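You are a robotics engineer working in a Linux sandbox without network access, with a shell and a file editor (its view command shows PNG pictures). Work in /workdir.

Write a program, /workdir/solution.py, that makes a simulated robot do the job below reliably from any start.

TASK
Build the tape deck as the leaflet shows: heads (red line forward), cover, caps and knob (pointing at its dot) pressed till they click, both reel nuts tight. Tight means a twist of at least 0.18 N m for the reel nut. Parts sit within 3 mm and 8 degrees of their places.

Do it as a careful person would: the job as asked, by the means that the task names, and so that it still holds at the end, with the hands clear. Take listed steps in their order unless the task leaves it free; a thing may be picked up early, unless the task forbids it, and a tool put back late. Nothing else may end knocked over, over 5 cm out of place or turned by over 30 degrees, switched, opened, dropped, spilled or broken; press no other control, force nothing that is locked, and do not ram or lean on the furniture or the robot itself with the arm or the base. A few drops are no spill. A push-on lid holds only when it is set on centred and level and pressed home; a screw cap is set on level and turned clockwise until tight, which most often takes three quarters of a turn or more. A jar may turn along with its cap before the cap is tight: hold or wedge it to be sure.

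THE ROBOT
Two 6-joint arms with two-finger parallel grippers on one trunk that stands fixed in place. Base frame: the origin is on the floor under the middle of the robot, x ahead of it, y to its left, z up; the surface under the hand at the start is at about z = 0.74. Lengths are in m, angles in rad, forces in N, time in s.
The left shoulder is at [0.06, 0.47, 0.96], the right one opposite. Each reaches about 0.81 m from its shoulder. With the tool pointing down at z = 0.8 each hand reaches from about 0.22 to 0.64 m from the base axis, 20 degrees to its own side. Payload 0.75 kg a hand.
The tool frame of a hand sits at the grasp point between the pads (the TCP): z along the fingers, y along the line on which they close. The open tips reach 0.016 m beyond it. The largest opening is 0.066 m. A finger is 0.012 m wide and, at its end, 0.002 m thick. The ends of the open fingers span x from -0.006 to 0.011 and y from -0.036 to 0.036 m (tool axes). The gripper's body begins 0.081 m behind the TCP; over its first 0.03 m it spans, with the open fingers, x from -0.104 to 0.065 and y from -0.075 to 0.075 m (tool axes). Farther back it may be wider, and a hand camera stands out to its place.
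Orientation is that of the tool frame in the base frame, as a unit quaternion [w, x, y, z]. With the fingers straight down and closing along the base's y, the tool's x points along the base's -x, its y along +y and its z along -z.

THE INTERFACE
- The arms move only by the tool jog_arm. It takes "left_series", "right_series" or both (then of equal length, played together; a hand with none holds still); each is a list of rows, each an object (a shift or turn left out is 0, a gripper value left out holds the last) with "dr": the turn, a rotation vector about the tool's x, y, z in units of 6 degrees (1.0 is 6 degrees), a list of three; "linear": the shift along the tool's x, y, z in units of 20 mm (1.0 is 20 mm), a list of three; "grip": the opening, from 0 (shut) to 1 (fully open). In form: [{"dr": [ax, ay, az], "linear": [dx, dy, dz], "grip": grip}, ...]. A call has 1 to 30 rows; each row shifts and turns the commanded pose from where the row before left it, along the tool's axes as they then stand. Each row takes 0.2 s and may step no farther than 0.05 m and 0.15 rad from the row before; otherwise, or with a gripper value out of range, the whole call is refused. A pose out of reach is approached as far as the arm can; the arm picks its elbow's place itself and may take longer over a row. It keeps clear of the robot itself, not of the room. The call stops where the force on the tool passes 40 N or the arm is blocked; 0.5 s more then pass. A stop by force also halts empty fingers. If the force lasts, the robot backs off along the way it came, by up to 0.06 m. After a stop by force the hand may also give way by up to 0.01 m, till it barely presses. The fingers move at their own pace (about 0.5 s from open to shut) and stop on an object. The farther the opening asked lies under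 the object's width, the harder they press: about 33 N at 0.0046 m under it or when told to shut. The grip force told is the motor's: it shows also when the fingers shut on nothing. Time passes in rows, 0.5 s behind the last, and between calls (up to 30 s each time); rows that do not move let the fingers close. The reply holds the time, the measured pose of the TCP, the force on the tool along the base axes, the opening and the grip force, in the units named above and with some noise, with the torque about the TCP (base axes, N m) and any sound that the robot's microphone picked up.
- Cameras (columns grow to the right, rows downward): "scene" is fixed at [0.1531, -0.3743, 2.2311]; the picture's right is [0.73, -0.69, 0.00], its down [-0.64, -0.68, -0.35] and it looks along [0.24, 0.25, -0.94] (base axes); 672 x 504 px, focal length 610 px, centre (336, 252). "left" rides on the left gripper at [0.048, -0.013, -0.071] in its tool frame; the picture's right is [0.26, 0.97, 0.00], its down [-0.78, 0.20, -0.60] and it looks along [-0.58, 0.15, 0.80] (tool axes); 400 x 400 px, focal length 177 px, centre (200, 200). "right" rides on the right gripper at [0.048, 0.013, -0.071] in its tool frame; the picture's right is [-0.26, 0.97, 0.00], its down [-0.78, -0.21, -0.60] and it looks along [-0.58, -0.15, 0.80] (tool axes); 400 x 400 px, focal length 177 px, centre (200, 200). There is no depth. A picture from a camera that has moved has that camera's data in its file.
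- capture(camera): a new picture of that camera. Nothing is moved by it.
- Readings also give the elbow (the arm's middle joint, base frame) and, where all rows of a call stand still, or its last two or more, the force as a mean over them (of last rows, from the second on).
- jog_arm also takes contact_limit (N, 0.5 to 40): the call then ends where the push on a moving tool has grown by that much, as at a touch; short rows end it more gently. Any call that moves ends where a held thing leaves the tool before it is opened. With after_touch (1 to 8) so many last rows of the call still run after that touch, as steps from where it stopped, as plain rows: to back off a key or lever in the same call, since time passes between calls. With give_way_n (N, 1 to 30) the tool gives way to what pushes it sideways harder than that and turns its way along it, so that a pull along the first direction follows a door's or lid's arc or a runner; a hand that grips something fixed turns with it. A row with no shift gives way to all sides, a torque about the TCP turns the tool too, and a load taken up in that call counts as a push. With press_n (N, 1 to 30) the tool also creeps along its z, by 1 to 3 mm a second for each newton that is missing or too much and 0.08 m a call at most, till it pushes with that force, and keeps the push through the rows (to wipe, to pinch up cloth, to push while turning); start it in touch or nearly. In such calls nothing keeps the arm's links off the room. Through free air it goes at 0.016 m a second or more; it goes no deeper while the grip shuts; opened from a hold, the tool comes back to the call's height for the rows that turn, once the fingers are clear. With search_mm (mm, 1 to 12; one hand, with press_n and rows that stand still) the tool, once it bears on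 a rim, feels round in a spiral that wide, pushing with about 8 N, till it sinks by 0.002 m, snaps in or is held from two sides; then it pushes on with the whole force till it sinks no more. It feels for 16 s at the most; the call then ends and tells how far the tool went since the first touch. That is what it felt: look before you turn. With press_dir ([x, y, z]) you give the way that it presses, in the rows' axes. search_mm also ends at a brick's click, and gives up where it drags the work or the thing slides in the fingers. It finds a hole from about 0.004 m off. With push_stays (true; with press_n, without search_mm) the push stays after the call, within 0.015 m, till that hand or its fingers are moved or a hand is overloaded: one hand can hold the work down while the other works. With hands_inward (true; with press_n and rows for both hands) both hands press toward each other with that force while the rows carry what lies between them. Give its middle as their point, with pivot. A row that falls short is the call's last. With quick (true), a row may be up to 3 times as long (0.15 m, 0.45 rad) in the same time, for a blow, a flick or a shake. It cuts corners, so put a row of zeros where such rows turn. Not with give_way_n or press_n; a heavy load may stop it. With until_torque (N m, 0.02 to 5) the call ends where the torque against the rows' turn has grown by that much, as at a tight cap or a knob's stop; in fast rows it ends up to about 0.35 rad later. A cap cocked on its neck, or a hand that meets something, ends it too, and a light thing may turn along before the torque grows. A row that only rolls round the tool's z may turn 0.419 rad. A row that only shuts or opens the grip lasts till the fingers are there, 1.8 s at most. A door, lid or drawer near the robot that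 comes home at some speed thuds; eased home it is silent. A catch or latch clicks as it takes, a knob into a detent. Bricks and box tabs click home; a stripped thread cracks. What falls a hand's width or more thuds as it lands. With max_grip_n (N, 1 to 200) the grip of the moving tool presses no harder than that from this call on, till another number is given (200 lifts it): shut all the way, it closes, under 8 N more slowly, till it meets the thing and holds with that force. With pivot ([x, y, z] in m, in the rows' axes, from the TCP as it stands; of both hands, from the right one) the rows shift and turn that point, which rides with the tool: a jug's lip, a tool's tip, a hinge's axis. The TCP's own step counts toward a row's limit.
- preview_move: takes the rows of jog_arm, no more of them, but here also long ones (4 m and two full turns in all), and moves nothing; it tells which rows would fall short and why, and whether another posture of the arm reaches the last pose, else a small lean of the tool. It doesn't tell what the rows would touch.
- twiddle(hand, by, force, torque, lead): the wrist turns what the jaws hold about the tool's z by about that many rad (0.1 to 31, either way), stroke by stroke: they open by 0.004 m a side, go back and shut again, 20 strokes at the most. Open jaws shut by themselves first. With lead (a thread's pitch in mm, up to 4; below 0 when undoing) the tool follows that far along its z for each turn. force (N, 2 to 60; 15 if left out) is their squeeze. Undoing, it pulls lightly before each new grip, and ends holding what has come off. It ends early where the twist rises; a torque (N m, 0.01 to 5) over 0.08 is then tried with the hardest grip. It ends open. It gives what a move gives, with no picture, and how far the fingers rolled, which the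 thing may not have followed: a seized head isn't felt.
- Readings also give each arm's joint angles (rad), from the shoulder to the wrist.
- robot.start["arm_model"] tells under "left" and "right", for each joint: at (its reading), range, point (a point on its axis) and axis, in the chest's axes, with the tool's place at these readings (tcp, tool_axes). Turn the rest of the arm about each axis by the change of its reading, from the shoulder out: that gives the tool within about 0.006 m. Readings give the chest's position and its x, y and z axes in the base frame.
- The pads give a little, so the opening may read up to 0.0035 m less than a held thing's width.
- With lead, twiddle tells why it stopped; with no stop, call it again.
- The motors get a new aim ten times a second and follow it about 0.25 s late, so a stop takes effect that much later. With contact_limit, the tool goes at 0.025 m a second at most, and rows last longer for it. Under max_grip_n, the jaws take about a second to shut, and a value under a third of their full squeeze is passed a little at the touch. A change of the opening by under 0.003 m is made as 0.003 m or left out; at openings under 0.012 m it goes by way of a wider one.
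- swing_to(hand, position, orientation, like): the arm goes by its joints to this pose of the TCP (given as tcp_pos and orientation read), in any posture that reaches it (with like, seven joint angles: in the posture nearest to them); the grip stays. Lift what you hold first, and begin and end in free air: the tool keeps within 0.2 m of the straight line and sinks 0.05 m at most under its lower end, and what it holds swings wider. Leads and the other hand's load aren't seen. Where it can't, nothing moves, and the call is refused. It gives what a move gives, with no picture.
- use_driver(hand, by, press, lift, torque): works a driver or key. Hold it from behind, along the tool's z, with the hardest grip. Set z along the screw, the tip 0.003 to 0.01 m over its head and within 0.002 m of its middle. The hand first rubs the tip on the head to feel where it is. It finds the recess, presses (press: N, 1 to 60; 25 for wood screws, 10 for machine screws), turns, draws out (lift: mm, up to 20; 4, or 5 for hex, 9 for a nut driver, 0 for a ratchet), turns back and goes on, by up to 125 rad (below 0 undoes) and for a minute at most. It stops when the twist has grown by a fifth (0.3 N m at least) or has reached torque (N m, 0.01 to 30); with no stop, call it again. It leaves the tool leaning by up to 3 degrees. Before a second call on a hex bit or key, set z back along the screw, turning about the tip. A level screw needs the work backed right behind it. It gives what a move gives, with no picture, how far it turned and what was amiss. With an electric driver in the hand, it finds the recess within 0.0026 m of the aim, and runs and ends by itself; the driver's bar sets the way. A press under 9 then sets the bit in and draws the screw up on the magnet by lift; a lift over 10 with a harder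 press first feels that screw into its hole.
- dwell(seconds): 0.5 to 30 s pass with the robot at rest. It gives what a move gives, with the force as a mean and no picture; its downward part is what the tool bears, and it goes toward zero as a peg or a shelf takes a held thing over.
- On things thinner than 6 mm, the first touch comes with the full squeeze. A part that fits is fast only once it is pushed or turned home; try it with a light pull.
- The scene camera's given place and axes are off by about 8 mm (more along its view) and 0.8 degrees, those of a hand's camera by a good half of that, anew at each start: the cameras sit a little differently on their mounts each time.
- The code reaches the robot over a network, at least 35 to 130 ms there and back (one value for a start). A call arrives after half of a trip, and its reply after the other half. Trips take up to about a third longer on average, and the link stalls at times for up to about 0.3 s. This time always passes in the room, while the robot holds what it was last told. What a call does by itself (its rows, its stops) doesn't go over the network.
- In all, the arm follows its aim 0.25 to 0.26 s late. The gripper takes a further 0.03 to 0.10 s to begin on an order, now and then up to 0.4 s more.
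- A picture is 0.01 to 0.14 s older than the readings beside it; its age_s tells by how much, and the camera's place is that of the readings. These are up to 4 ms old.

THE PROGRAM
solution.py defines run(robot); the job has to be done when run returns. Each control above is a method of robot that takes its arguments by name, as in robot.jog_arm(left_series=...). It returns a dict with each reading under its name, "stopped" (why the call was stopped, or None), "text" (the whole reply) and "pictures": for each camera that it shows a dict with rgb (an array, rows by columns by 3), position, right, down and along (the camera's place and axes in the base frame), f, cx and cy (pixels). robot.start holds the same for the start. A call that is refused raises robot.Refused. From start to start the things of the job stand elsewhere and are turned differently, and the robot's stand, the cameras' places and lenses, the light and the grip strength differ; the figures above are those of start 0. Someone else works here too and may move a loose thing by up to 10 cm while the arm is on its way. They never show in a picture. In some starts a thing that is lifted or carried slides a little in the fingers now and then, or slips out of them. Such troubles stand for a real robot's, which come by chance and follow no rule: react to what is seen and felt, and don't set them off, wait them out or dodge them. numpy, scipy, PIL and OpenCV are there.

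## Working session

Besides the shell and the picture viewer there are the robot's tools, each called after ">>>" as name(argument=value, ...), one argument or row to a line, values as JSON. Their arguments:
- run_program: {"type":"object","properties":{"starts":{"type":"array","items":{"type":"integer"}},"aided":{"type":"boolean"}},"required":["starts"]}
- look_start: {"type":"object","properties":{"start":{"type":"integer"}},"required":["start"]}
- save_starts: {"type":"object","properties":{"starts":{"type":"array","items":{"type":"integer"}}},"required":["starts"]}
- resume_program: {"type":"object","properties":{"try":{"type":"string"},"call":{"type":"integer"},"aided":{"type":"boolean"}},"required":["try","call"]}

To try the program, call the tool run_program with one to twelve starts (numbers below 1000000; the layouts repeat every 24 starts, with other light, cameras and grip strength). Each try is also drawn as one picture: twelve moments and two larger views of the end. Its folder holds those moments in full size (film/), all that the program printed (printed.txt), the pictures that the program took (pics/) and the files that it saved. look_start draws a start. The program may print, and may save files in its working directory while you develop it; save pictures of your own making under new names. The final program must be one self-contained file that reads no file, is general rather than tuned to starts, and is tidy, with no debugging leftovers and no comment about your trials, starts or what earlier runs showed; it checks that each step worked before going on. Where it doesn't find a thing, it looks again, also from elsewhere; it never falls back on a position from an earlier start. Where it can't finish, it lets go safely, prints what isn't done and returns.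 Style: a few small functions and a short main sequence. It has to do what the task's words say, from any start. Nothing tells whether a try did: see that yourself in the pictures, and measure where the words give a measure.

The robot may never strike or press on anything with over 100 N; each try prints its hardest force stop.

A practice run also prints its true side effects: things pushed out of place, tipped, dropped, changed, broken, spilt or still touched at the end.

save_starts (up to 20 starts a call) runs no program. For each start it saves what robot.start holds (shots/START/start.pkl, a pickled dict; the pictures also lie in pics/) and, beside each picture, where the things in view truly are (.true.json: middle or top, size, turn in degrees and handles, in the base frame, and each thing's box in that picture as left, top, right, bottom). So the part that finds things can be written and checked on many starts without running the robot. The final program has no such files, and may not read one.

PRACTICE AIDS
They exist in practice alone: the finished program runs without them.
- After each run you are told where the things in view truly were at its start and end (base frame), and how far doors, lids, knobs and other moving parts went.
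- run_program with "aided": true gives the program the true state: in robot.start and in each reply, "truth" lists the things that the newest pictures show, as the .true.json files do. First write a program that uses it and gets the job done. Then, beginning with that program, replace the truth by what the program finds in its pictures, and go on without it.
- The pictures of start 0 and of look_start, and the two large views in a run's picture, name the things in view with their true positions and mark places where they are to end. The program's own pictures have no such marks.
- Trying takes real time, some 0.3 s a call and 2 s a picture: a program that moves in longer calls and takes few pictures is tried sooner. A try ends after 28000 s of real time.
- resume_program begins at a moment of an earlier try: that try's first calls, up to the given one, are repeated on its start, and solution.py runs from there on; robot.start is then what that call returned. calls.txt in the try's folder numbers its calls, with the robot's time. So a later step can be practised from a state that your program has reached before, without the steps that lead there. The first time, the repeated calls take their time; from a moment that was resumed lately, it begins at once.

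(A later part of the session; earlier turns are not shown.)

```bash
cd /workdir && cat src/j_job.py
```

```text
# ---------------------------------------------------------------- keeping track of the parts

SURVEY = [(.15, .1, .33), (-.19, .06, .28), (-.14, .28, .27), (-.12, .48, .27), (.02, .38, .27), (.16, .46, .27), (.14, .26, .27)]


def slanted(azimuth, slope=.8):
    return np.array([slope * np.cos(azimuth), slope * np.sin(azimuth), -1])


class Bench:
    """The two arms and all that is known about the things before them."""

    def __init__(self, robot):
        """The pose self.home is where the deck stood at first; self.slid tells whether the hands have moved it."""
        self.parts, self.mirages, self.dragged, self.heard = [], [], [], []
        self.home, self.slid = np.eye(4), False
        self.arms = Arm(robot, 'left', self.heard), Arm(robot, 'right', self.heard)

    def room(self, without=None, more=()):
        return room_of([p for p in self.parts if p is not without], more, TABLE_EDGE + self.home[0, 3])

    def clock(self):
        return max(arm.reply['clock'] for arm in self.arms)

    def other(self, arm):
        return self.arms[arm is self.arms[0]]

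    def use(self, arm, room):
        """Opens this arm's hand and gets the other arm out of its way."""
        self.other(arm).park(room)
        arm.grip(OPEN)

    def nearest_arm(self, spot):
        return min(self.arms, key=lambda arm: norm(arm.cal[:3] - spot))

    def look(self, views, room, arm=None):
        """Pictures for those of the views (target, distance, direction) that an arm can get."""
        pictures = []
        for target, distance, direction in views:
            looker = arm or self.nearest_arm(target)
            self.use(looker, room)
            try:
                looker.travel(looker.aim_camera(target, distance, room, direction), room)
                pictures.append(looker.snap())
            except Trouble as trouble:
                print(f'One view is left out: {trouble}.')
        if not pictures:
            raise Trouble('no view of that place')
        return pictures

    def survey(self):
        """Calibrates both arms at the deck and finds the things around it."""
        (left, right), room = self.arms, Room(DECK + UNSEEN)
        of_deck, of_table = [], []
        for arm in (right, left):
            self.use(arm, room)
            of_deck += learn_arm(arm, room)
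            if arm is right:
                left.guess_deck(right.shoulder - right.cal[:3])
            of_table += self.look([(np.array([x, -y * arm.side, TABLE]), far, -EZ) for x, y, far in SURVEY], room, arm)
        self.parts.append(find_leaflet(of_deck + of_table))
        of_deck.clear()
        take_stock(of_table, self.parts)
        for kind in missing(self.parts, LARGE):
            self.seek(kind)

    def follow_deck(self):
        """Moves the frame along with the deck; returns whether that had been shifted."""
        picture, = self.look([(np.zeros(3), .36, -EZ)], self.room())
        arm, before = picture.arm, picture.arm.cal
        for jump in (np.zeros(3), spot_deck(picture)):
            arm.cal = before - np.r_[jump, np.zeros(15)]
            doubt = np.diag(np.r_[.03, .03, 1e-6, 1e-6, 1e-6, .1, [1e-6] * 12] ** 2)
            fit = calibrate(arm, [picture], (arm.cal, doubt), (20, 16, 12, 8, 5, 3, 3))
            change, arm.cal = twist(arm.cal[:6]) @ inv(twist(before[:6])), before
            say('deck', '%.2f' % fit, untwist(change) * 1e3)
            if fit > .6:
                break
        if fit < .6 or abs(place(change, PLATE_CORNERS) - PLATE_CORNERS).max() < 1.8 * MM:
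            return False
        for arm in self.arms:
            arm.cal = np.r_[untwist(change @ twist(arm.cal[:6])), arm.cal[6:]]
        for part in (p for p in self.parts if p.middle[2] < 0 or not over_deck(p.middle)):
            part.pose = change @ part.pose
        self.home = change @ self.home
        say('home', untwist(self.home) * 1e3)
        return True

    def close_views(self, spot, size, sides):
        """Views of a spot from so many sides, as seen from the nearest arm; None is from above."""
        arm = self.nearest_arm(spot)
        outward = np.arctan2(*(spot - arm.cal[:3])[1::-1])
        return [(spot, .14 + .3 * size, -EZ if side is None else slanted(outward + side * arm.side)) for side in sides]

    def inspect(self, suspect):
        """Looks at a part from close by, puts the records right, and returns what truly lies there, if anything."""
        sides = (.9, -.9, 2.6, None) if suspect.kind.endswith(('head', 'cover')) else (.9, -.9, None)
        pictures = self.look(self.close_views(suspect.middle, suspect.shape.scale, sides), self.room())
        self.parts = [p for p in self.parts if p is not suspect]
        part = identify(suspect.kind, pictures, suspect.middle, self.parts)
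        say('inspected', suspect.kind, suspect.middle * 1e3, '->', part.kind, part.middle * 1e3, 'up', part.pose[2, :3], 'score %.2f' % part.score)
        note(inspected=part.kind, pose=part.pose, score=part.score, views=[p.n for p in pictures])
        faint = part.kind == 'spacer' or norm(part.middle - suspect.middle) < 3 * MM
        known = any(p.fitted and p.kind == part.kind and p.overlaps(part) for p in self.parts)
        if part.score < SURE * (.75 if faint else 1) or known or not possible(part.middle, self.parts):
            return None
        part.checked = True
        self.keep(part)
        return part

    def keep(self, part):
        for new in [part, part.stand()] if part.on_stand() else [part]:
            self.parts = [p for p in self.parts if p.fitted or not p.overlaps(new)] + [new]

    def forget(self, part):
        self.parts = [p for p in self.parts if p is not part]
        self.mirages.append(part)

    def search_views(self, near):
        """Ever wider sets of views for seeking a part."""
        if near is not None:
            yield [(near, .24, direction) for direction in (slanted(1.2, .5), slanted(-1.2, .5), -EZ)]
        yield [(np.r_[reel.middle[:2], TABLE] - .045 * slanted(a, 1) * [1, 1, 0], .2, slanted(a, 1.2))
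               for reel in self.parts if reel.on_stand() for a in (-1.8, -.6, .6, 1.8)] or [(np.zeros(3), .25, -EZ)]
        for azimuth in (.8, -.8, 2.4):
            yield [(np.array([x, side * y, TABLE]), .85 * far, slanted(side * azimuth, .5))
                   for side in (1, -1) for x, y, far in SURVEY + [(0, .05, .3), (.05, .6, .3)]]

    def seek(self, kind, near=None):
        """Looks again from other places and sides till no part of that kind is missing."""
        mirages = list(self.mirages)
        for effort, views in enumerate(self.search_views(near)):
            if not missing(self.parts, [kind]):
                return
            known = [p for p in self.parts if effort < 3 or p.checked or p.kind not in SMALL]
            suspects = Overview(self.look(views, self.room()), known, True).sightings(kind, all_ways(kind))
            say('seek', kind, len(views), *['%s %.2f' % (np.int32(s.middle * 1e3), s.score) for s in suspects[:6]])
            for suspect in [s for s in suspects if not any(s.overlaps(m) for m in mirages)][:4]:
                if missing(self.parts, [kind]) and not self.inspect(suspect):
                    mirages.append(suspect)

    def find(self, kind, near):
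        """A loose part of that kind, the one nearest to a point, as it lies now."""
        for _ in range(4):
            loose = [p for p in self.parts if p.kind == kind and not p.fitted]
            suspect = min(loose, key=lambda p: norm(p.middle - near), default=None)
            part = suspect and self.inspect(suspect)
            if part and part.kind == kind:
                return part
            self.seek(kind, suspect and suspect.middle)
        raise Failure(f'no {kind} is to be found within reach')

    def examine(self, part, step):
        """Whether the part is at a step's place; if so, its record tells how it sits there."""
        shape, spot = part.shape, step.goal[:3, 3]
        if norm(part.middle[:2] - spot[:2]) > .02:
            return False
        starts = shift(z=np.linspace(-8 * MM * (step.kind == 'reel nut'), step.slide, 12)) @ step.goal
        if step.kind in REELS:
            starts = np.concatenate(starts[:, None] @ YAWS[:12])
        yaw = .15 if len(alike(step.kind, step.goal)) < len(YAWS) else 0
        for _ in range(2):
            pictures = self.look(self.close_views(spot, shape.scale, (.9, -.9)), self.room())
            pose, score = search(shape, pictures, starts, [MM, MM, 2 * MM, 0, 0, yaw])
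            pose, aside = orient(step.kind, pose, pictures), norm(pose[:2, 3] - spot[:2])
            say('examined', step.kind, untwist(inv(step.goal) @ pose) * np.repeat([1e3, 1 / DEG], 3), 'score %.2f' % score)
            note(examined=step.kind, pose=pose, score=score, views=[p.n for p in pictures])
            if (score > LIKELY and aside < 2 * MM) or not self.follow_deck():
                break
        there = score > LIKELY / 2 and aside < 4 * MM
        if there:
            part.pose = pose
        return there


# ---------------------------------------------------------------- handling one part

def approach(move, hull):
    """Brings the open fingers from hovering to either side of the part, unless they come down on something."""
    arm = move.arm
    arm.grip(move.opening)
    tip = place(move.tool(), [TIP_MIDDLE, 0, TIP])
    clear = move.tool(move.way * (((place(move.pose, hull) - tip) @ move.way).max() + 3 * MM))
    arm.line(clear)
    arm.settle(clear)
    for _ in range(3):
        if (arm.tool() - move.tool())[:3, 3] @ move.way > 1.5 * MM and arm.force @ move.way < 10:
            arm.line(move.tool(), step=.005)
    say('at grasp, miss in tool', untwist(inv(move.tool()) @ arm.tool()) * 1e3)


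def withdraw(move):
    move.arm.grip(move.opening)
    move.arm.line(frame(p=HOVER * move.way) @ move.arm.tool())


def gauge(part, move, trust=False):
    """Corrects the grasp by a picture of the part in the fingers; returns whether the part sat otherwise."""
    def cost(poses):
        return surprise(poses, expected, spread[:3] / 2, .08)
    picture, expected, spread = move.arm.snap().from_hand(), inv(move.grasp), np.array([3 * MM, .3 * MM, 3 * MM, 0, .15, 0])
    swung = frame(turn(EY, np.arange(20, 341, 20) * DEG)[:, :3, :3] @ expected[:3, :3], expected[:3, 3])
    seen, score = max((search(part.shape, [picture], starts, spread, 1000, cost=cost) for starts in (expected[None], swung)),
                      key=lambda found: found[1] - cost(found[0][None])[0])
    seen = orient(part.kind, seen, [picture]) if part.kind == 'knob' else seen
    slid = norm(seen[:3, 3] - expected[:3, 3]) > 3.5 * MM or angle_between(seen[:3, :3].T, expected[:3, :3].T).max() > 7 * DEG
    say('gauge %.2f' % score, 'was %.2f' % agreement(part.shape, expected[None], picture, 2)[0], 'shift', (seen - expected)[:3, 3] * 1e3, 'turn', untwist(seen @ inv(expected))[3:] / DEG, 'SLID' * int(slid), 'w %.1f' % (move.arm.width * 1e3))
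    note(gauge=part.kind, inside=expected, seen=seen, score=score)
    if slid or trust:
        move.grasp = inv(seen)
    elif part.kind == 'knob':
        move.grasp = inv(frame(seen[:3, :3], expected[:3, 3]))
    move.arm.load = place(inv(move.grasp), part.shape.hull)
    return slid


def pick(bench, part, move):
    """Grasps and lifts the part; the move's grasp then tells how it is held."""
    arm, room = move.arm, bench.room()
    bench.use(arm, room)
    arm.travel(arm.nearest(move.tool(HOVER * move.way), move.q), room)
    spin = 0 if len(alike(part.kind, part.pose)) == len(YAWS) and abs(part.pose[2, 2]) > .99 else .03
    pose, score = search(part.shape, [arm.snap()], move.pose[None], [2 * MM, 2 * MM, 0, 0, 0, spin])
    say('hover', part.kind, 'score %.2f' % score, 'moved', (pose - move.pose)[:3, 3] * 1e3)
    if score < min(LIKELY, .6 * part.score):
        raise Trouble('it is no longer where it was')
    part.pose = move.pose = pose
    approach(move, part.shape.hull)
    if part.kind == 'full reel' and not move.at_rim:
        arm.press(4, 4)
    arm.grip(0)
    say('gripped', '%.1f of %.1f' % (arm.width * 1e3, move.width * 1e3), 'miss in tool', untwist(inv(move.tool()) @ arm.tool()) * 1e3)
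    inside, width = inv(move.grasp), move.width
    inside[[0, 2], 3] = place(inv(arm.tool()), part.middle)[[0, 2]]
    if move.at_rim:
        holds = rim_holds()
        inside, width = inv(holds.frames[np.argmax(holds.frames[:, 2, 1] * move.grasp[2, 1])]), holds.widths[0]
    if not width - 5.5 * MM < arm.width < move.width + 4 * MM:
        withdraw(move)
        raise Trouble('the fingers did not close on it properly')
    move.grasp, move.width = inv(inside), width
    arm.opening, arm.load = width, place(inside, part.shape.hull)


def offset_of(move):
    """How far the held part is from the move's place."""
    return (move.arm.tool() @ inv(move.grasp) - move.pose)[:3, 3]


def line_up(part, move, height, aside=np.zeros(3)):
    """Holds the part steady at that height over the move's place."""
    goal = move.tool(height * EZ + aside)
    move.arm.line(goal)
    ok = move.arm.settle(goal, point=place(inv(move.tool()), move.pose[:3, 3] - EZ * part.shape.size[2] / 2))
    say('lined up', ok, (move.arm.tool() @ inv(move.grasp) - move.pose)[:3, 3] * 1e3)


def set_down(part, move):
    line_up(part, move, 4 * MM)
    move.arm.line(move.tool(-1.5 * MM * EZ), step=.005)
    say('set down', (move.arm.tool() @ inv(move.grasp) - move.pose)[:3, 3] * 1e3)
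    part.pose = move.pose
    withdraw(move)


def leave(part, move, step):
    part.pose = step.goal
    withdraw(move)


def insert(part, move, step):
    """Feels the part into its place, pushes it home and lets go.

    One that has slid off to the side is set on anew, but for the long cover, which would swing round in the fingers.
    """
    arm, release = move.arm, move.pose[2, 3] - step.goal[2, 3]
    move.pose[2, 3] = step.goal[2, 3]
    for reach in (4, 4, 7, 10):
        line_up(part, move, step.slide + 5 * MM)
        arm.press(10 if step.clicks else 4, search_mm=reach)
        say('searched', arm.clicked, (arm.tool() @ inv(move.grasp) - move.pose)[:3, 3] * 1e3, arm.reply['stopped'] and 'sank')
        centred = norm(offset_of(move)[:2]) < (reach + 1.5) * MM
        if centred and not arm.clicked and offset_of(move)[2] < step.slide - 3 * MM:
            if step.clicks:
                arm.bear_down(28)
            elif offset_of(move)[2] > release + 2 * MM:
                arm.press(4, 12)
            say('pressed', arm.clicked, (arm.tool() @ inv(move.grasp) - move.pose)[:3, 3] * 1e3, arm.reply[arm.name + '_force'])
        if arm.clicked or part.kind == 'cover' or (centred and offset_of(move)[2] < max(step.slide - 4 * MM, 4.5 * MM)):
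            return leave(part, move, step)
        arm.rise(max(.02, step.slide + .012 - offset_of(move)[2]))
        gauge(part, move, trust=True)
    raise Trouble('it does not go in')


PECKS = np.r_[[[0, 0, 0]], circle(1.5, 5), circle(3, 8)] * MM


def thread_on(nut, move, step):
< truncated lines 302-331 >
    return place(pose, -6 * MM * EZ)


def slip_on(bench, reel, move, step):
    """Lowers the reel on to its spindle while the other arm watches, for it gives way too easily to be felt in."""
    arm, release = move.arm, move.pose[2, 3] - step.goal[2, 3]
    move.pose[2, 3], move.opening = step.goal[2, 3], move.width + 2 * SPACE[1]
    for attempt in range(6):
        line_up(reel, move, step.slide + 9 * MM)
        inside = inv(move.grasp)
        inside[:3, 3] = place(inv(arm.tool()), watch(bench, reel, move)) + 6 * MM * inside[:3, 2]
        move.grasp = inv(inside)
        line_up(reel, move, step.slide + 3 * MM)
        arm.line(move.tool((step.slide - 3 * MM) * EZ), step=2 * MM)
        swirl = np.r_[circle(1 + .5 * attempt, 8), circle(2 + .5 * attempt, 8), [[0, 0, 0], [0, 0, -4]]] * MM
        arm.follow([arm.nearest(move.tool(offset + (step.slide - 3 * MM) * EZ)) for offset in swirl])
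        mouth = watch(bench, reel, move) + 6 * MM * EZ - step.goal[:3, 3]
        if norm(mouth[:2]) < 2.5 * MM and mouth[2] < step.slide - 2.5 * MM:
            bench.other(arm).park(bench.room(reel, arm.outlines()))
            arm.line(move.tool(release * EZ), step=3 * MM)
            reel.pose = step.goal
            return withdraw(move)
    raise Trouble('it does not go on')


def deliver(bench, part, plan, move, step, finish=True):
    """Carries the held part to its goal or to a stop on the way."""
    arm = move.arm
    for _ in range(3):
        move, final = plan.next_move(move, finish)
        say('next', final, move.pose[:3, 3] * 1e3, 'up', move.pose[2, :3], 'tool z', move.tool()[:3, 2], 'cost %.1f' % move.cost)
        arm.travel(arm.nearest(move.tool(HOVER * EZ), move.q), plan.room)
        if move.at_rim or not gauge(part, move):
            break
    if move.at_rim:
        slip_on(bench, part, move, step)
    elif not final:
        set_down(part, move)
    elif part.kind == 'reel nut':
        thread_on(part, move, step)
    else:
        insert(part, move, step)


def let_go(arm, room):
    """Lowers what the hand still holds till it is borne and leaves it there; backs a low hand out of harm's way."""
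    with suppress(Trouble):
        if arm.load is not None:
            arm.rise(-max(room.clearance(arm.tool(), arm.opening, arm.load), 0), contact_limit=10)
    with suppress(Trouble):
        arm.grip(max(arm.opening, arm.width + 2 * SPACE[1]))
    for retreat in (arm.tool() @ shift(z=-HOVER), shift(z=HOVER) @ arm.tool()):
        with suppress(Trouble):
            if room.clearance(arm.tool(), arm.opening) < .015:
                arm.line(retreat)


def poise(bench, move):
    """Brings the shut fingertips to just short of where the move has them."""
    arm, room, clear = move.arm, bench.room(), move.tool(3 * MM * move.way)
    bench.use(arm, room)
    arm.travel(arm.nearest(move.tool(HOVER * move.way), move.q), room)
    arm.grip(0)
    arm.line(clear)
    arm.settle(clear, 1.5 * MM)


def draw_along(arm, offset):
    """Presses the fingertips on what is under them and draws it along, bit by bit; returns how far they went."""
    arm.press(3, 5)
    start, way = arm.tool(), unit(offset)
    gone = np.zeros(3)
    for _ in range(12):
        ahead = frame(p=way * min(gone @ way + .028, norm(offset) + .012)) @ start
        arm.line(ahead, step=.004, press_n=5, press_dir=(-start[2, :3]).tolist())
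        gone = place(arm.tool(), TIP * EZ) - place(start, TIP * EZ)
        say('dragged', gone * 1e3, arm.reply[arm.name + '_force'], arm.reply[arm.name + '_ft_torque'])
        if gone @ way > norm(offset) - 5 * MM or gone[2] < -5 * MM:
            break
    arm.ease_off()
    return gone


def drag(bench, part, plan):
    """Brings a part that cannot be grasped into the open, with the shut fingertips behind it or on its top."""
    in_vain = sum(norm(spot - part.middle) < .015 for spot in bench.dragged)
    move, offset = best_drag(plan, bench.room(), 3 * in_vain)
    bench.dragged.append(part.middle.copy())
    say('drag', move.arm.name, 'tool z', move.tool()[:3, 2], 'x', move.tool()[:3, 0], 'at', (move.pose[:3, 3] - part.middle) * 1e3, 'by', offset * 1e3, 'cost %.1f' % move.cost)
    poise(bench, move)
    if move.pose[2, 3] > part.middle[2]:
        offset = draw_along(move.arm, offset)
    else:
        move.arm.line(move.tool())
        move.arm.line(move.tool(offset + unit(offset) * run_up(part, move, unit(offset))), step=.004)
        say('shoved', (move.arm.tool() - move.tool())[:3, 3] * 1e3, move.arm.force)
    move.arm.line(frame(p=HOVER * move.way) @ move.arm.tool())
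    part.pose = shift(*offset[:2]) @ part.pose
    bench.follow_deck()


def haul(moves, distance):
    """Both hands draw what they hold that far along x, no harder than it takes, and bear some of its weight."""
    way, gone, risen = np.sign(distance) * EX, [0., 0.], 0.
    slope = unit(way + .55 * EZ)
    forces = np.array([16 * slope] * 2)
    while gone[-1] < abs(distance) - 3 * MM and risen < .012 and (len(gone) < 20 or gone[-1] > gone[-12] + MM):
        for move, force in zip(moves, forces):
            felt, stretch = move.arm.pull(move.tool(gone[-1] * way), force)
            more = min(3 - (gone[-1] - gone[-2]) / MM, 32 - norm(felt), 400 * (.077 - stretch))
            force += .5 * (felt + norm(felt) * slope) + more * slope
            say('hauled', move.arm.name, '%.0f N %.0f mm' % (norm(force), stretch * 1e3), (move.arm.tool() - move.tool())[:3, 3] * 1e3, felt, move.arm.lag * 1e3)
        shifts = np.array([(move.arm.tool() - move.tool())[:3, 3] for move in moves])
        gone, risen = gone + [shifts.mean(0) @ way], shifts[:, 2].max()
    for move in moves:
        move.arm.pull(move.arm.tool(), np.zeros(3))


def slide_deck(bench, distance):
    """Slides the heavy deck that far back or forward, with one hand at each spindle; returns whether it has moved."""
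    room, bench.slid = bench.room(more=[block((-140, 140), (-6, 6), 400)]), True
    moves = [pulling_move(arm, spindle, room) for arm, spindle in zip(bench.arms, SPINDLES)]
    for arm in bench.arms:
        bench.use(arm, bench.room())
    for move in moves:
        say('pull with', move.arm.name, 'tool z', move.tool()[:3, 2], 'y', move.tool()[:3, 1], 'cost %.1f' % move.cost)
        move.arm.travel(move.arm.nearest(move.tool(HOVER * EZ), move.q), room)
        approach(move, SHAPES['spindle'].hull)
        move.arm.grip(0)
        if move.arm.width < 4 * MM:
            raise Trouble('the fingers have missed a spindle')
    try:
        haul(moves, distance)
    except Trouble:
        for arm in bench.arms:
            arm.lag = SAG
    for move in moves:
        withdraw(move)
    return bench.follow_deck()


def uncover(bench, part, reel, step):
    """Puts aside the reel that a part lies under; if it was fitted, the part is put aside too and the reel fitted again."""
    fitted, reel.fitted, refit = reel.fitted, False, next(s for s in STEPS if s.kind == reel.kind)
    try:
        for thing, its_step in ((reel, refit), (part, step))[:1 + fitted]:
            carry(bench, bench.find(thing.kind, thing.middle), its_step, 0, finish=False)
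    except Trouble as trouble:
        recover(bench, part.kind, trouble)
    if fitted:
        do_step(bench, refit)


def make_room(bench, part, plan, step):
    """Frees a part that cannot be grasped: the deck close before it is moved, or it is drawn out, or a reel over it is taken away."""
    over = [p for p in bench.parts if p.kind in REELS and p.middle[2] > part.top()
            and norm((p.middle - part.middle)[:2]) < (.069 if p.fitted else .095)]
    in_line = [p for p in bench.parts if abs(p.middle[1]) < PLATE[1] + .03 and p.middle[2] < 0]
    leeway = -PLATE[0] - bench.room().edge - .01 - max([.01] + [p.shape.size[0] for p in in_line if p.middle[0] < 0])
    behind, spindles_free = part in in_line and part.middle[0] > PLATE[0], step.goal[0, 3] < 0
    if behind and spindles_free and leeway > .01 and slide_deck(bench, -min(leeway, .03)):
        return
    try:
        drag(bench, part, plan)
    except Unreachable:
        if not over:
            raise
        uncover(bench, part, over[0], step)


def carry(bench, part, step, whim, finish=True):
    """Takes the part one grasp further towards its goal, or only puts it aside."""
    plan = Plan(bench.arms, part, step, bench.room(part), whim, finish)
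    move = plan.first_move()
    arm = move.arm
    bench.heard.clear()
    if np.isinf(move.cost):
        return make_room(bench, part, plan, step)
    say('move', arm.name, 'tool z', move.tool()[:3, 2], 'x', move.tool()[:3, 0], 'way', move.way, 'cost %.1f' % move.cost)
    pick(bench, part, move)
    try:
        arm.line(frame(p=HOVER * (EZ if move.at_rim else move.way)) @ arm.tool())
        if not move.at_rim:
            gauge(part, move)
        deliver(bench, part, plan, move, step, finish)
    except Trouble:
        if arm.load is not None and not move.at_rim:
            with suppress(Trouble):
                arm.rise(.02)
                deliver(bench, part, plan, move, step, finish=False)
        spot = place(arm.tool() @ inv(move.grasp), [0, 0, 0])
        part.pose = shift(*spot[:2], floors(part.kind, spot, [])[-1]) @ rests(part.kind)[0]
        raise


def push_home(bench, part, step, whim):
    """Presses with the shut fingers on the part's top, beside the post if one stands out of it."""
    moves = touch_moves(bench.arms, part, bench.room(part), whim, [0 * EZ] if step.clicks else circle(.38 * part.shape.size[0], 8))
    move = min(moves, key=lambda move: move.cost + whim * RANDOM.random())
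    poise(bench, move)
    move.arm.press(3, 5)
    move.arm.bear_down(30 if step.clicks else 8)
    say('pushed home', move.arm.clicked, (move.arm.tool() - move.tool())[:3, 3] * 1e3, move.arm.reply[move.arm.name + '_force'])
    move.arm.rise(HOVER)


def take_hold(bench, part, move):
    """Brings the open fingers to either side of a part that is to be turned."""
    bench.use(move.arm, bench.room())
    move.arm.travel(move.arm.nearest(move.tool(HOVER * EZ), move.q), bench.room())
    approach(move, part.shape.hull)


def point_knob(bench, knob, step):
    """Turns the seated knob towards its dot."""
    angle = np.clip(untwist(step.goal @ inv(knob.pose))[5], -.5, .5)
    poses = knob.pose @ turn(EZ, np.linspace(0, angle, 8))
    move = turning_move(bench.arms, poses, bench.room(knob))
    take_hold(bench, knob, move)
    move.arm.grip(0)
    move.arm.follow([move.arm.nearest(pose @ move.grasp) for pose in poses[1:]])
    say('pointed', angle / DEG)
    withdraw(move)


def tighten(bench, nut):
    """Turns the nut clockwise, stroke by stroke; returns whether it has resisted twice running."""
    move, sweep = screw_stroke(bench.arms, shift(*nut.middle[:2], NUT_TIGHT + 6 * MM), bench.room(nut))
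    arm, resisted = move.arm, 0
    move.opening += 6 * MM
    say('stroke', arm.name, 'sweep %.0f' % (sweep / DEG), 'tool z', move.tool()[:3, 2], 'cost %.1f' % move.cost)
    take_hold(bench, nut, move)
    path = [move.q]
    for angle in np.arange(4 * DEG, sweep, 4 * DEG):
        path.append(arm.nearest(move.pose @ turn(EZ, -angle) @ move.grasp, path[-1]))
    for _ in range(int(45 / sweep)):
        arm.grip(0)
        if arm.width < nut.shape.size[0] - 6 * MM:
            break
        start = arm.tool()
        stopped = arm.follow(path[1:], until_torque=.3)['stopped']
        say('turned', untwist(arm.tool() @ inv(start))[3:] / DEG, 'tip', place(arm.tool(), [TIP_MIDDLE, 0, TIP]) * 1e3, 'w %.1f' % (arm.width * 1e3), arm.reply[arm.name + '_force'], arm.reply[arm.name + '_ft_torque'], stopped)
        arm.grip(move.opening)
        resisted = resisted + 1 if stopped else 0
        if resisted == 2:
            break
        arm.follow(path[np.argmin(abs(np.array(path) - arm.q).sum(1)):0:-2] + path[:1])
        if norm(arm.tool()[:3, 3] - move.tool()[:3, 3]) > 2.5 * MM:
            arm.line(move.tool())
    withdraw(move)
    return resisted == 2


# ---------------------------------------------------------------- the job

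PATIENCE = 1500     # seconds that one part may take


def recover(bench, thing, trouble):
    print(f'Trouble with the {thing}: {trouble}.')
    say('TROUBLE', trouble)
    for arm in bench.arms:
        let_go(arm, bench.room())
    with suppress(Trouble):
        bench.follow_deck()


def put_back(bench):
    """Slides the deck back if it has been drawn forward."""
    for _ in range(5):
        try:
            if bench.slid and bench.home[0, 3] > .018:
                slide_deck(bench, min(bench.home[0, 3] - .008, .04))
        except Trouble as trouble:
            recover(bench, 'deck', trouble)
    bench.slid = False


def do_step(bench, step):
    """Brings a part to the step's place, in as many grasps as it takes, and makes it sit right down, click or hold tight."""
    part, setbacks, pushes, tight = None, [], 0, step.kind != 'reel nut'
    deadline = bench.clock() + PATIENCE
    for _ in range(30):
        if bench.clock() > deadline:
            break
        try:
            if not (part and bench.examine(part, step)):
                part, pushes = bench.find(step.kind, part.middle if part else step.goal[:3, 3]), 0
                carry(bench, part, step, len(setbacks))
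            elif (bench.arms[0].clicked if step.clicks else tight) and part.middle[2] < step.home + (2 + .5 * pushes) * MM:
                if step.kind != 'knob' or step.askew(part.pose) < 4 * DEG:
                    part.fitted = part.checked = True
                    return put_back(bench)
                point_knob(bench, part, step)
            elif pushes < step.pushes(part.pose):
                pushes += 1
                if step.kind == 'reel nut':
                    tight = tighten(bench, part)
                else:
                    push_home(bench, part, step, pushes - 1)
            elif step.kind == 'reel nut' or bench.arms[0].clicked:
                break
            else:
                pushes = 0
                carry(bench, part, step, len(setbacks) + 1)
        except Trouble as trouble:
            recover(bench, step.kind, trouble)
            setbacks.append(type(trouble))
            if setbacks[-3:] == [Unreachable] * 3 and not pushes:
                bench.forget(part)
                part = None
    raise Failure(f'the {step.kind} does not go home')


def run(robot):
    bench, steps = Bench(robot), list(STEPS)
    try:
        bench.survey()
        while steps:
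            do_step(bench, steps[0])
            print(f'The {steps.pop(0).kind} is fitted.')
    except Exception as trouble:
        print(f'Stopped: {trouble}. Not fitted: {", ".join(step.kind for step in steps)}.')
    for arm in bench.arms:
        with suppress(Trouble, robot.Refused):
            let_go(arm, bench.room())
    with suppress(robot.Refused):
        put_back(bench)
    for arm in bench.arms:
        with suppress(Trouble, robot.Refused):
            arm.park(bench.room())
```

```bash
cd /workdir && cat src/h_plan.py
```

```text
# ---------------------------------------------------------------- choosing grasps

HOVER = 55 * MM
SPACE = np.array([5, 2.5]) * MM     # room left beside a part by the open fingers: as a rule, and at the least
REGRASP = 2.5
AT_TIP = shift(-TIP_MIDDLE, 0, -TIP)


class Grasps:
    """Tool poses in a part's frame, each with the width that it spans and its cost; at a rim they come from the side."""

    def __init__(self, frames, widths, costs=0., at_rim=False):
        self.frames, self.widths, self.costs, self.at_rim = frames, np.broadcast_to(widths, len(frames)), costs, at_rim


def flank_grasps(kind):
    """Fingers on two flanks, pitched about the line on which they close, and reaching more or less far down."""
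    shape = SHAPES[kind]
    sides = {'knob': turn(EZ, np.arange(0, 360, 15) * DEG), 'cover': shift(z=14 * MM) @ YAWS[[9, 27]]}.get(kind, YAWS[:1])
    if kind.endswith('head'):
        sides = np.r_[YAWS[::9], shift(z=-4 * MM) @ turn(EX, [np.pi / 2, -np.pi / 2])]
    side, pitch, depth = grid(range(len(sides)), np.arange(-180, 180, 7.5 if shape.is_round else 10) * DEG, [-.3, .1, .4, .7])
    frames = sides[side] @ turn(EY, np.pi + pitch) @ shift(z=depth * min(shape.size[2] / 2, .01)) @ AT_TIP
    widths = shape.size[0] if shape.is_round else np.ptp(frames[:, :3, 1] @ shape.hull.T, axis=1)
    return Grasps(frames, widths, .7 - depth + 3 * (abs(frames[:, 2, 1]) > .5) * (1.7 - depth))


def hub_grasps(kind):
    """The fingertips in two of a reel's windows, as deep as the tape lets them, on either side of its hub."""
    depth = 2 * MM if kind == 'full reel' else 5 * MM
    spin, pitch = grid([0, np.pi], np.arange(-50, 51, 5) * DEG)
    corner = shift(x=5 * MM * np.clip(pitch / (25 * DEG), -1, 1))
    frames = shift(1.2 * depth + MM, 0, 6 * MM - depth) @ turn(EZ, spin) @ turn(EY, np.pi + pitch) @ corner @ AT_TIP
    over_spokes = -pitch * np.cos(spin)
    return Grasps(frames, 42 * MM, 6 * ramp(over_spokes, 20 * DEG, 45 * DEG))


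def rim_grasps():
    """A reel's rim between the fingers, best at a spoke; they slope down towards the hub to keep the hand off the table."""
    spin, slope, side = grid(np.arange(-60, 60, 5) * DEG, np.radians([25, 29, 33, 38]), [np.pi / 2, -np.pi / 2])
    width = 12 * MM * (1 + np.sin(slope)) / np.cos(slope)
    frames = (turn(EZ, np.pi + spin) @ shift(-63.5 * MM, 0, -6 * MM) @ turn(EY, np.pi / 2 + slope)
              @ shift(-width / 2, 0, 12 * MM) @ turn(EZ, side) @ AT_TIP)
    return Grasps(frames, width, 3 * slope + ramp(abs(spin), 5 * DEG, 20 * DEG), True)


def rim_holds():
    """How the reel lies between the fingers once it is lifted, its far side drooping a little."""
    frames = shift(-42 * MM, 0, 2 * MM) @ turn(EY, 93 * DEG) @ turn(EZ, [np.pi / 2, -np.pi / 2]) @ AT_TIP
    return Grasps(frames, 12 * MM, at_rim=True)


def fingertip_pushes():
    """The shut fingers with their lowest corner just over a point."""
    pitch, roll = grid(np.arange(-45, 46, 7.5) * DEG, np.radians([-30, -15, 0, 15, 30]))
    frames = shift(z=3 * MM) @ turn(EX, roll) @ turn(EY, np.pi + pitch) @ shift(x=4 * MM * np.sign(pitch)) @ AT_TIP
    return Grasps(frames, 0., 3 * abs(roll))


def spun(pose):
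    """The turn about a round part's axis that brings its y level."""
    return turn(EZ, np.arctan2(pose[2, 1], pose[2, 0]))


def alike(kind, pose):
    """All poses in which the part looks and works the same."""
    if not SHAPES[kind].is_round or kind == 'knob':
        return pose[None]
    if kind in REELS:
        return pose @ YAWS[::12]
    poses = pose @ spun(pose) @ YAWS
    return poses if kind in ONE_WAY_UP or pose[2, 2] > .9 else np.r_[poses, poses @ turn(EX, np.pi)]


class Reaches:
    """How the arm can get at a part in each of some poses with each of some grasps."""

    def __init__(self, arm, poses, grasps, room, slantwise=False, load=None):
        """The hand comes and goes from above or, if it may, slantwise along its fingers; load is the part's hull."""
        self.arm, self.grasps, self.poses, self.room = arm, grasps, poses, room
        size = len(poses), len(grasps.frames)
        self.cost, self.q = np.full(size, np.inf), np.zeros(size + (6,), np.float32)
        self.way, self.space = np.zeros(size + (3,), np.float32), np.zeros(size)
        steep = (poses[:, 2, :3] @ grasps.frames[:, :3, 2].T < -.42) & (abs(poses[:, 2, :3] @ grasps.frames[:, :3, 1].T) < .55)
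        wrists = grasps.frames[:, :3, 3] - HAND * grasps.frames[:, :3, 2]
        near = np.array([norm(place(pose, wrists) - arm.cal[:3], axis=1) < norm(ELBOW) + FOREARM + .01 for pose in poses])
        options = np.argwhere(near & (steep | grasps.at_rim))
        for batch in np.array_split(options, len(options) // 1000 + 1):
            for slanted_way in [True] if grasps.at_rim else [False, True][:1 + slantwise]:
                self.consider(*batch.T, slanted_way, load)

    def posture(self, tools, ways):
        """The better wrist posture for each tool pose and the way to it, with its cost."""
        q = self.arm.solve(tools)
        cost = strain(q)
        for way in [ways, EZ][:1 + self.grasps.at_rim]:
            over = self.arm.solve(frame(p=HOVER * way) @ tools)
            cost = np.maximum(cost, strain(over)) + np.where(abs(q - over).max(-1) < .7, 0, np.inf)
        return q[np.arange(len(q)), cost.argmin(1)], cost.min(1)

    def leeway(self, tools, ways, width, loads):
        """The space that the fingers have beside the part on their way; zero where something is in that way."""
        room, i, space = self.room, np.arange(len(tools)), np.zeros(len(tools))
        for height in (0, .01, .02, .035, HOVER):
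            lift = frame(p=height * ways[i])
            free = room.fingers(lift @ tools[i], OPEN if height == HOVER else width + 2 * SPACE[1])
            if height in (0, HOVER):
                free = np.minimum(free, room.clearance(lift @ tools[i], width))
            if loads is not None and height:
                free = np.minimum(free, room.above(place(lift, loads[i]), 0).min(-1))
            i = i[free > MM]
        roomy = np.min([room.fingers(frame(p=h * ways[i]) @ tools[i], width + 2 * SPACE[0], 2) for h in (0, .015)], 0) > MM
        space[i] = np.where(roomy, *SPACE)
        return space

    def consider(self, p, g, slantwise, load):
        tools = self.poses[p] @ self.grasps.frames[g]
        ways = -tools[:, :3, 2] if slantwise else np.broadcast_to(EZ, (len(p), 3))
        q, cost = self.posture(tools, ways)
        if not self.grasps.at_rim:
            gaze = angle_between(-tools[:, 2, :3], self.arm.mount()[:3, 2])
            cost += 2.4 * (1 + tools[:, 2, 2]) + 4 * abs(tools[:, 2, 1]) + .3 * gaze ** 2 + slantwise
        space = np.zeros(len(p))
        for width in np.unique(self.grasps.widths.round(4)):
            i = np.nonzero((cost < self.cost[p, g]) & (abs(self.grasps.widths[g] - width) < 1e-4))[0]
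            space[i] = self.leeway(tools[i], ways[i], width, None if load is None else place(self.poses[p[i]], load))
        cost += np.select([space == SPACE[0], space > 0], [0, 1.2], np.inf)
        cost[space > 0] += ramp(self.room.body(tools[space > 0], 6), .012, 0)
        i = cost < self.cost[p, g]
        self.cost[p[i], g[i]], self.q[p[i], g[i]], self.way[p[i], g[i]], self.space[p[i], g[i]] = cost[i], q[i], ways[i], space[i]

    def best(self, extra=0.):
        """The cheapest move, given what else each pose or grasp costs."""
        total = self.cost + extra
        return Move(self, np.unravel_index(total.argmin(), total.shape), total.min())


class Move:
    """One way for an arm to get at a part; the empty hand comes and goes along way."""

    def __init__(self, reaches, index, cost):
        self.arm, self.cost, self.pose, self.q = reaches.arm, cost, reaches.poses[index[0]].copy(), np.float64(reaches.q[index])
        self.grasp, self.width = reaches.grasps.frames[index[1]], reaches.grasps.widths[index[1]]
        self.way, self.opening = reaches.way[index], self.width + 2 * reaches.space[index]
        self.at_rim = reaches.grasps.at_rim

    def tool(self, offset=np.zeros(3)):
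        return frame(p=offset) @ self.pose @ self.grasp


def cheapest(moves):
    return min(moves, key=lambda move: move.cost)


def free_places(part, room, arms, yaws):
    """Spots to put a part down, near it or within both arms' reach, and at which yaws it has room; nuts and reels stay off the deck."""
    half = part.shape.size[:2] / 2 + 5 * MM
    x, y = grid(np.arange(room.edge, .2, .01), np.arange(-.6, .61, .01))
    spots = np.c_[x, y, np.where(over_deck(np.c_[x, y]) & (part.kind not in REELS + ('reel nut',)), 0, TABLE)]
    footprints = place(yaws, box_points(*np.c_[-half, half] / MM, (0, 0), 10))
    level = np.array([(abs(room.above(spots[:, None] + F, 2)) < MM).all(1) & (x + F[:, 0].min() > room.edge + .012)
                      for F in footprints]).T
    crowding = sum(ramp(room.above(spots[:, None] + circle(half[0] + r, 20), 2), 0, -r - .005).mean(1) for r in (.005, .02, .04))
    left, right = (np.maximum(norm(spots[:, :2] - arm.cal[:2], axis=1), .5) for arm in arms)
    distances = [norm(spots[:, :2] - part.middle[:2], axis=1), np.maximum(left, right) + over_deck(spots),
                 np.maximum(left, right + .06), np.maximum(left + .06, right), np.maximum(left, right) + ~over_deck(spots)]
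    chosen = np.unique([np.where(level.any(1), d + .25 * crowding - .03 * level.mean(1), np.inf).argmin() for d in distances])
    return spots[chosen], level[chosen]


def stop_ways(part):
    """The ways in which a part may be put down between two grasps, upright first."""
    ways = rests(part.kind)
    if part.kind.endswith('head'):
        return [ways[1], *ways[3:]]
    if part.pose[2, 2] > .9 or part.kind in REELS:
        return ways[:1]
    spin = inv(spun(part.pose)) if part.kind == 'knob' else np.eye(4)
    return ways[:1] + [lying(part.shape, turn(EY, angle) @ spin) for angle in (np.pi / 2, -np.pi / 2)]


class Plan:
    """The cheapest ways to bring a part to its goal, putting it down between grasps where one grasp won't do."""

    def __init__(self, arms, part, step, room, whim=0., finish=True):
        """With whim, chance has a say among grasps that are nearly as good as the best."""
        self.arms, self.part, self.room, self.whim, self.stops = arms, part, room, whim, None
        self.grasps = hub_grasps(part.kind) if part.kind in REELS else flank_grasps(part.kind)
        self.goals = [shift(z=h) @ step.poses for h in step.releases]
        if part.kind == 'full reel' and part.on_stand() and finish:
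            self.grasps, self.goals = rim_holds(), [shift(z=h * MM) @ step.poses for h in (11.5, 12.5, 13.5)]
        self.onward = {arm: self.to_goal(arm, self.grasps, self.goals[::2])[0] for arm in arms}

    def to_goal(self, arm, grasps, goals):
        """What it costs each grasp to end at the goal or just above it, and the best move of all."""
        options = [(Reaches(arm, poses, grasps, self.room), 250 * (poses[0, 2, 3] - goals[0][0, 2, 3])) for poses in goals]
        return np.min([r.cost.min(0) + extra for r, extra in options], 0), cheapest(r.best(extra) for r, extra in options)

    def add_stops(self):
        """Works out, for places to put the part down, what it costs to go on from them."""
        ways, yaws = stop_ways(self.part), YAWS[::2]
        spots, level = free_places(self.part, self.room, self.arms, yaws)
        self.stops = np.concatenate([frame(p=spot) @ yaws @ way for spot in spots for way in ways])
        self.cramped = np.where(np.repeat(level, len(ways), 0), 0, np.inf).reshape(-1, 1)
        costs = {arm: Reaches(arm, self.stops, self.grasps, self.room).cost + self.cramped for arm in self.arms}
        for _ in range(3):
            self.after = REGRASP + np.min([(costs[a] + self.grasps.costs + self.onward[a]).min(1) for a in self.arms], 0)
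            if len(self.goals[0]) > 1:
                upright = self.after.reshape(-1, len(yaws))[::len(ways)]
                upright[:] = upright.min(1, keepdims=True)
            for arm in self.arms:
                self.onward[arm] = np.minimum(self.onward[arm], (costs[arm] + self.after[:, None]).min(0))

    def first_move(self):
        part, grasps = self.part, rim_grasps() if self.grasps.at_rim else self.grasps
        loose = part.shape.hull if part.middle[2] < TRAY + 2 * MM else None
        reaches = [Reaches(arm, alike(part.kind, part.pose), grasps, self.room, loose is not None, loose) for arm in self.arms]
        chance = self.whim * RANDOM.random(reaches[0].cost.shape) ** .1
        while True:
            move = cheapest(r.best(grasps.costs + chance + np.resize(self.onward[r.arm], len(grasps.frames))) for r in reaches)
            if self.stops is not None or grasps.at_rim or move.cost < 2 + REGRASP:
                break
            self.add_stops()
        return move

    def to_stop(self, arm, held):
        if self.stops is None:
            self.add_stops()
        after = np.minimum(self.after, 30)[:, None] + self.cramped
        return cheapest(Reaches(arm, shift(z=h) @ self.stops, held, self.room).best(after + 250 * h) for h in (0, 1.5 * MM, 3 * MM))

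    def next_move(self, move, finish=True):
        """Where to take the part that is held as in that move, and whether that is its goal."""
        held = Grasps(move.grasp[None], move.width, at_rim=move.at_rim)
        final = best = self.to_goal(move.arm, held, self.goals)[1]
        if not held.at_rim and (final.cost > 2 + REGRASP or self.stops is not None or not finish):
            best = cheapest([self.to_stop(move.arm, held)] + [final] * finish)
        if np.isinf(best.cost):
            raise Trouble(f'no place for the {self.part.kind}')
        return best, best is final


def touch_moves(arms, part, room, whim, offsets):
    """The cheapest ways to set the shut fingertips down at each of some offsets from the middle of a part's top."""
    pushes, moves = fingertip_pushes(), []
    for arm, spot in product(arms, np.r_[part.middle[:2], part.top()] + offsets):
        reaches = Reaches(arm, frame(p=spot) @ YAWS, pushes, room, len(offsets) > 1)
        cost = reaches.cost + pushes.costs
        order = np.argsort(cost + whim * RANDOM.random(cost.shape), axis=None)[:min(40, np.isfinite(cost).sum())]
        moves += [Move(reaches, index, cost[index]) for index in zip(*np.unravel_index(order, cost.shape))]
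    if not moves:
        raise Unreachable('there is no way to get at it')
    return moves


def drag_touches(plan, whole_room):
    """Ways to set the shut fingertips on a part, or down beside it."""
    part = plan.part
    moves = touch_moves(plan.arms, part, plan.room, 5, np.r_[[[0, 0, 0]], circle(.22 * part.shape.size[0], 8)])
    hull, around = place(part.pose, part.shape.hull) - part.middle, circle(1, 24)
    for gap in (.012, .024):
        spots = around * ((around @ hull.T).max(1)[:, None] + gap) + (2 * MM - np.ptp(hull[:, 2])) * EZ
        with suppress(Unreachable):
            moves += touch_moves(plan.arms, part, whole_room, 5, spots)
    return moves


def run_up(part, move, ways):
    """How far the fingertips go along each of some ways before they meet the part."""
    return np.maximum((ways @ (place(part.pose, part.shape.hull) - move.pose[:3, 3]).T).min(-1) - 5 * MM, 0)


def drag_costs(plan, move, offsets):
    """What it costs to shift the part by each offset from one touch: best from behind it, worst from its middle, where it may tip."""
    part, room, ways = plan.part, plan.room, unit(offsets[:, 0])
    costs, spot = np.full(offsets.shape[:2], np.inf), move.pose[:3, 3] - part.middle
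    i = (ways @ spot < MM) & (abs(np.cross(ways, spot)[:, 2]) < .23 * part.shape.size[0])
    tools = frame(p=offsets[i] + (ways[i] * run_up(part, move, ways[i])[:, None])[:, None]) @ move.tool()
    free = ((room.fingers(tools, 0) > 2 * MM) & (room.body(tools) > 7 * MM)
            & (abs(move.arm.solve(tools) - move.q).max(-1) < .8).any(-1))
    cost = move.cost + 6 * ramp(room.body(tools, 6), .025, .005) + 3 * ramp(ways[i] @ spot, -4 * MM, 0)[:, None] + 3 * (spot[2] > 0)
    costs[i] = np.where(free, cost, np.inf)
    return costs


def best_drag(plan, whole_room, whim):
    """A touch, and a free shift of the part from there that makes it easiest to grasp; with whim, chance has a say."""
    part, room, offsets = plan.part, plan.room, circle(1, 24)[:, None] * np.arange(1, 16)[:, None] * .01
    moves, middles = drag_touches(plan, whole_room), part.middle + offsets
    open_ground = ((room.above(offsets[:, :, None] + place(part.pose, .7 * part.shape.hull), 0) > 0).all(-1)
                   & (room.above(middles + .03 * unit(offsets), 0) < .03) & (middles[..., 0] > room.edge + .04))
    costs = np.maximum.accumulate(np.where(open_ground, [drag_costs(plan, move, offsets) for move in moves], np.inf), 2)[..., 2::3]
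    possible = np.isfinite(costs).any(0)
    ends, costs = offsets[:, 2::3][possible], costs[:, possible]
    if not len(ends):
        raise Unreachable('it is hemmed in')
    poses = np.concatenate(frame(p=ends)[:, None] @ alike(part.kind, part.pose)[::3])
    ease = sum(np.exp(-(Reaches(arm, poses, plan.grasps, room).cost + plan.onward[arm]) / 2) for arm in plan.arms)
    ease = ease.reshape(len(ends), -1).sum(1)
    if ease.any():
        worth = np.log(ease + 1e-30) - 15 * norm(ends, axis=1) - .5 * costs.min(0)
    else:
        worth = .5 * norm(ends, axis=1) - norm(part.middle + ends - moves[0].arm.cal[:3], axis=1)
    best = np.argmax(worth + whim * RANDOM.random(len(ends)))
    return moves[np.argmin(costs[:, best] + whim * RANDOM.random(len(moves)))], ends[best]


def turning_move(arms, poses, room):
    """The cheapest grasp on the knob that can follow it through all these poses."""
    grasps, moves = flank_grasps('knob'), []
    for reaches in (Reaches(arm, poses, grasps, room) for arm in arms):
        smooth = abs(np.diff(reaches.q, axis=0)).max((0, 2)) < .3
        first = (np.arange(len(poses)) == 0)[:, None]
        moves.append(reaches.best(np.where(first & smooth, reaches.cost.max(0) + grasps.costs, np.inf)))
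    if np.isinf(cheapest(moves).cost):
        raise Trouble('no way to turn the knob')
    return cheapest(moves)


def pulling_move(arm, spindle, room):
    """The cheapest grasp low on a spindle, best with one finger before it and one behind it."""
    grasps, poses = flank_grasps('spindle'), frame(p=np.r_[spindle, 15] * MM) @ YAWS
    move = Reaches(arm, poses, grasps, room).best(3 * grasps.costs + 5 * abs(poses[:, :1, 0]))
    if np.isinf(move.cost):
        raise Trouble('no way to slide the deck')
    return move


def screw_stroke(arms, pose, room):
    """The longest clockwise sweep round a nut, as the move that begins it and the joint angles along it."""
    grasps, options = flank_grasps('reel nut'), []
    poses = pose @ YAWS[::-1]
    for arm in arms:
        reaches = Reaches(arm, poses, grasps, room)
        for first, g in np.argwhere(np.isfinite(reaches.cost)):
            turns = (first + np.arange(13)) % len(poses)
            q, cost = reaches.q[turns, g], reaches.cost[turns, g]
            steps = np.argmin(np.r_[np.isfinite(cost[1:]) & (abs(np.diff(q, axis=0)).max(1) < .45), False])
            if steps:
                options.append((cost[:steps + 1].mean() + grasps.costs[g] + 20 / steps, reaches, (first, g), steps))
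    if not options:
        raise Trouble('no way to turn the nut')
    cost, reaches, index, steps = min(options, key=lambda option: option[0])
    return Move(reaches, index, cost), steps * 10 * DEG
```

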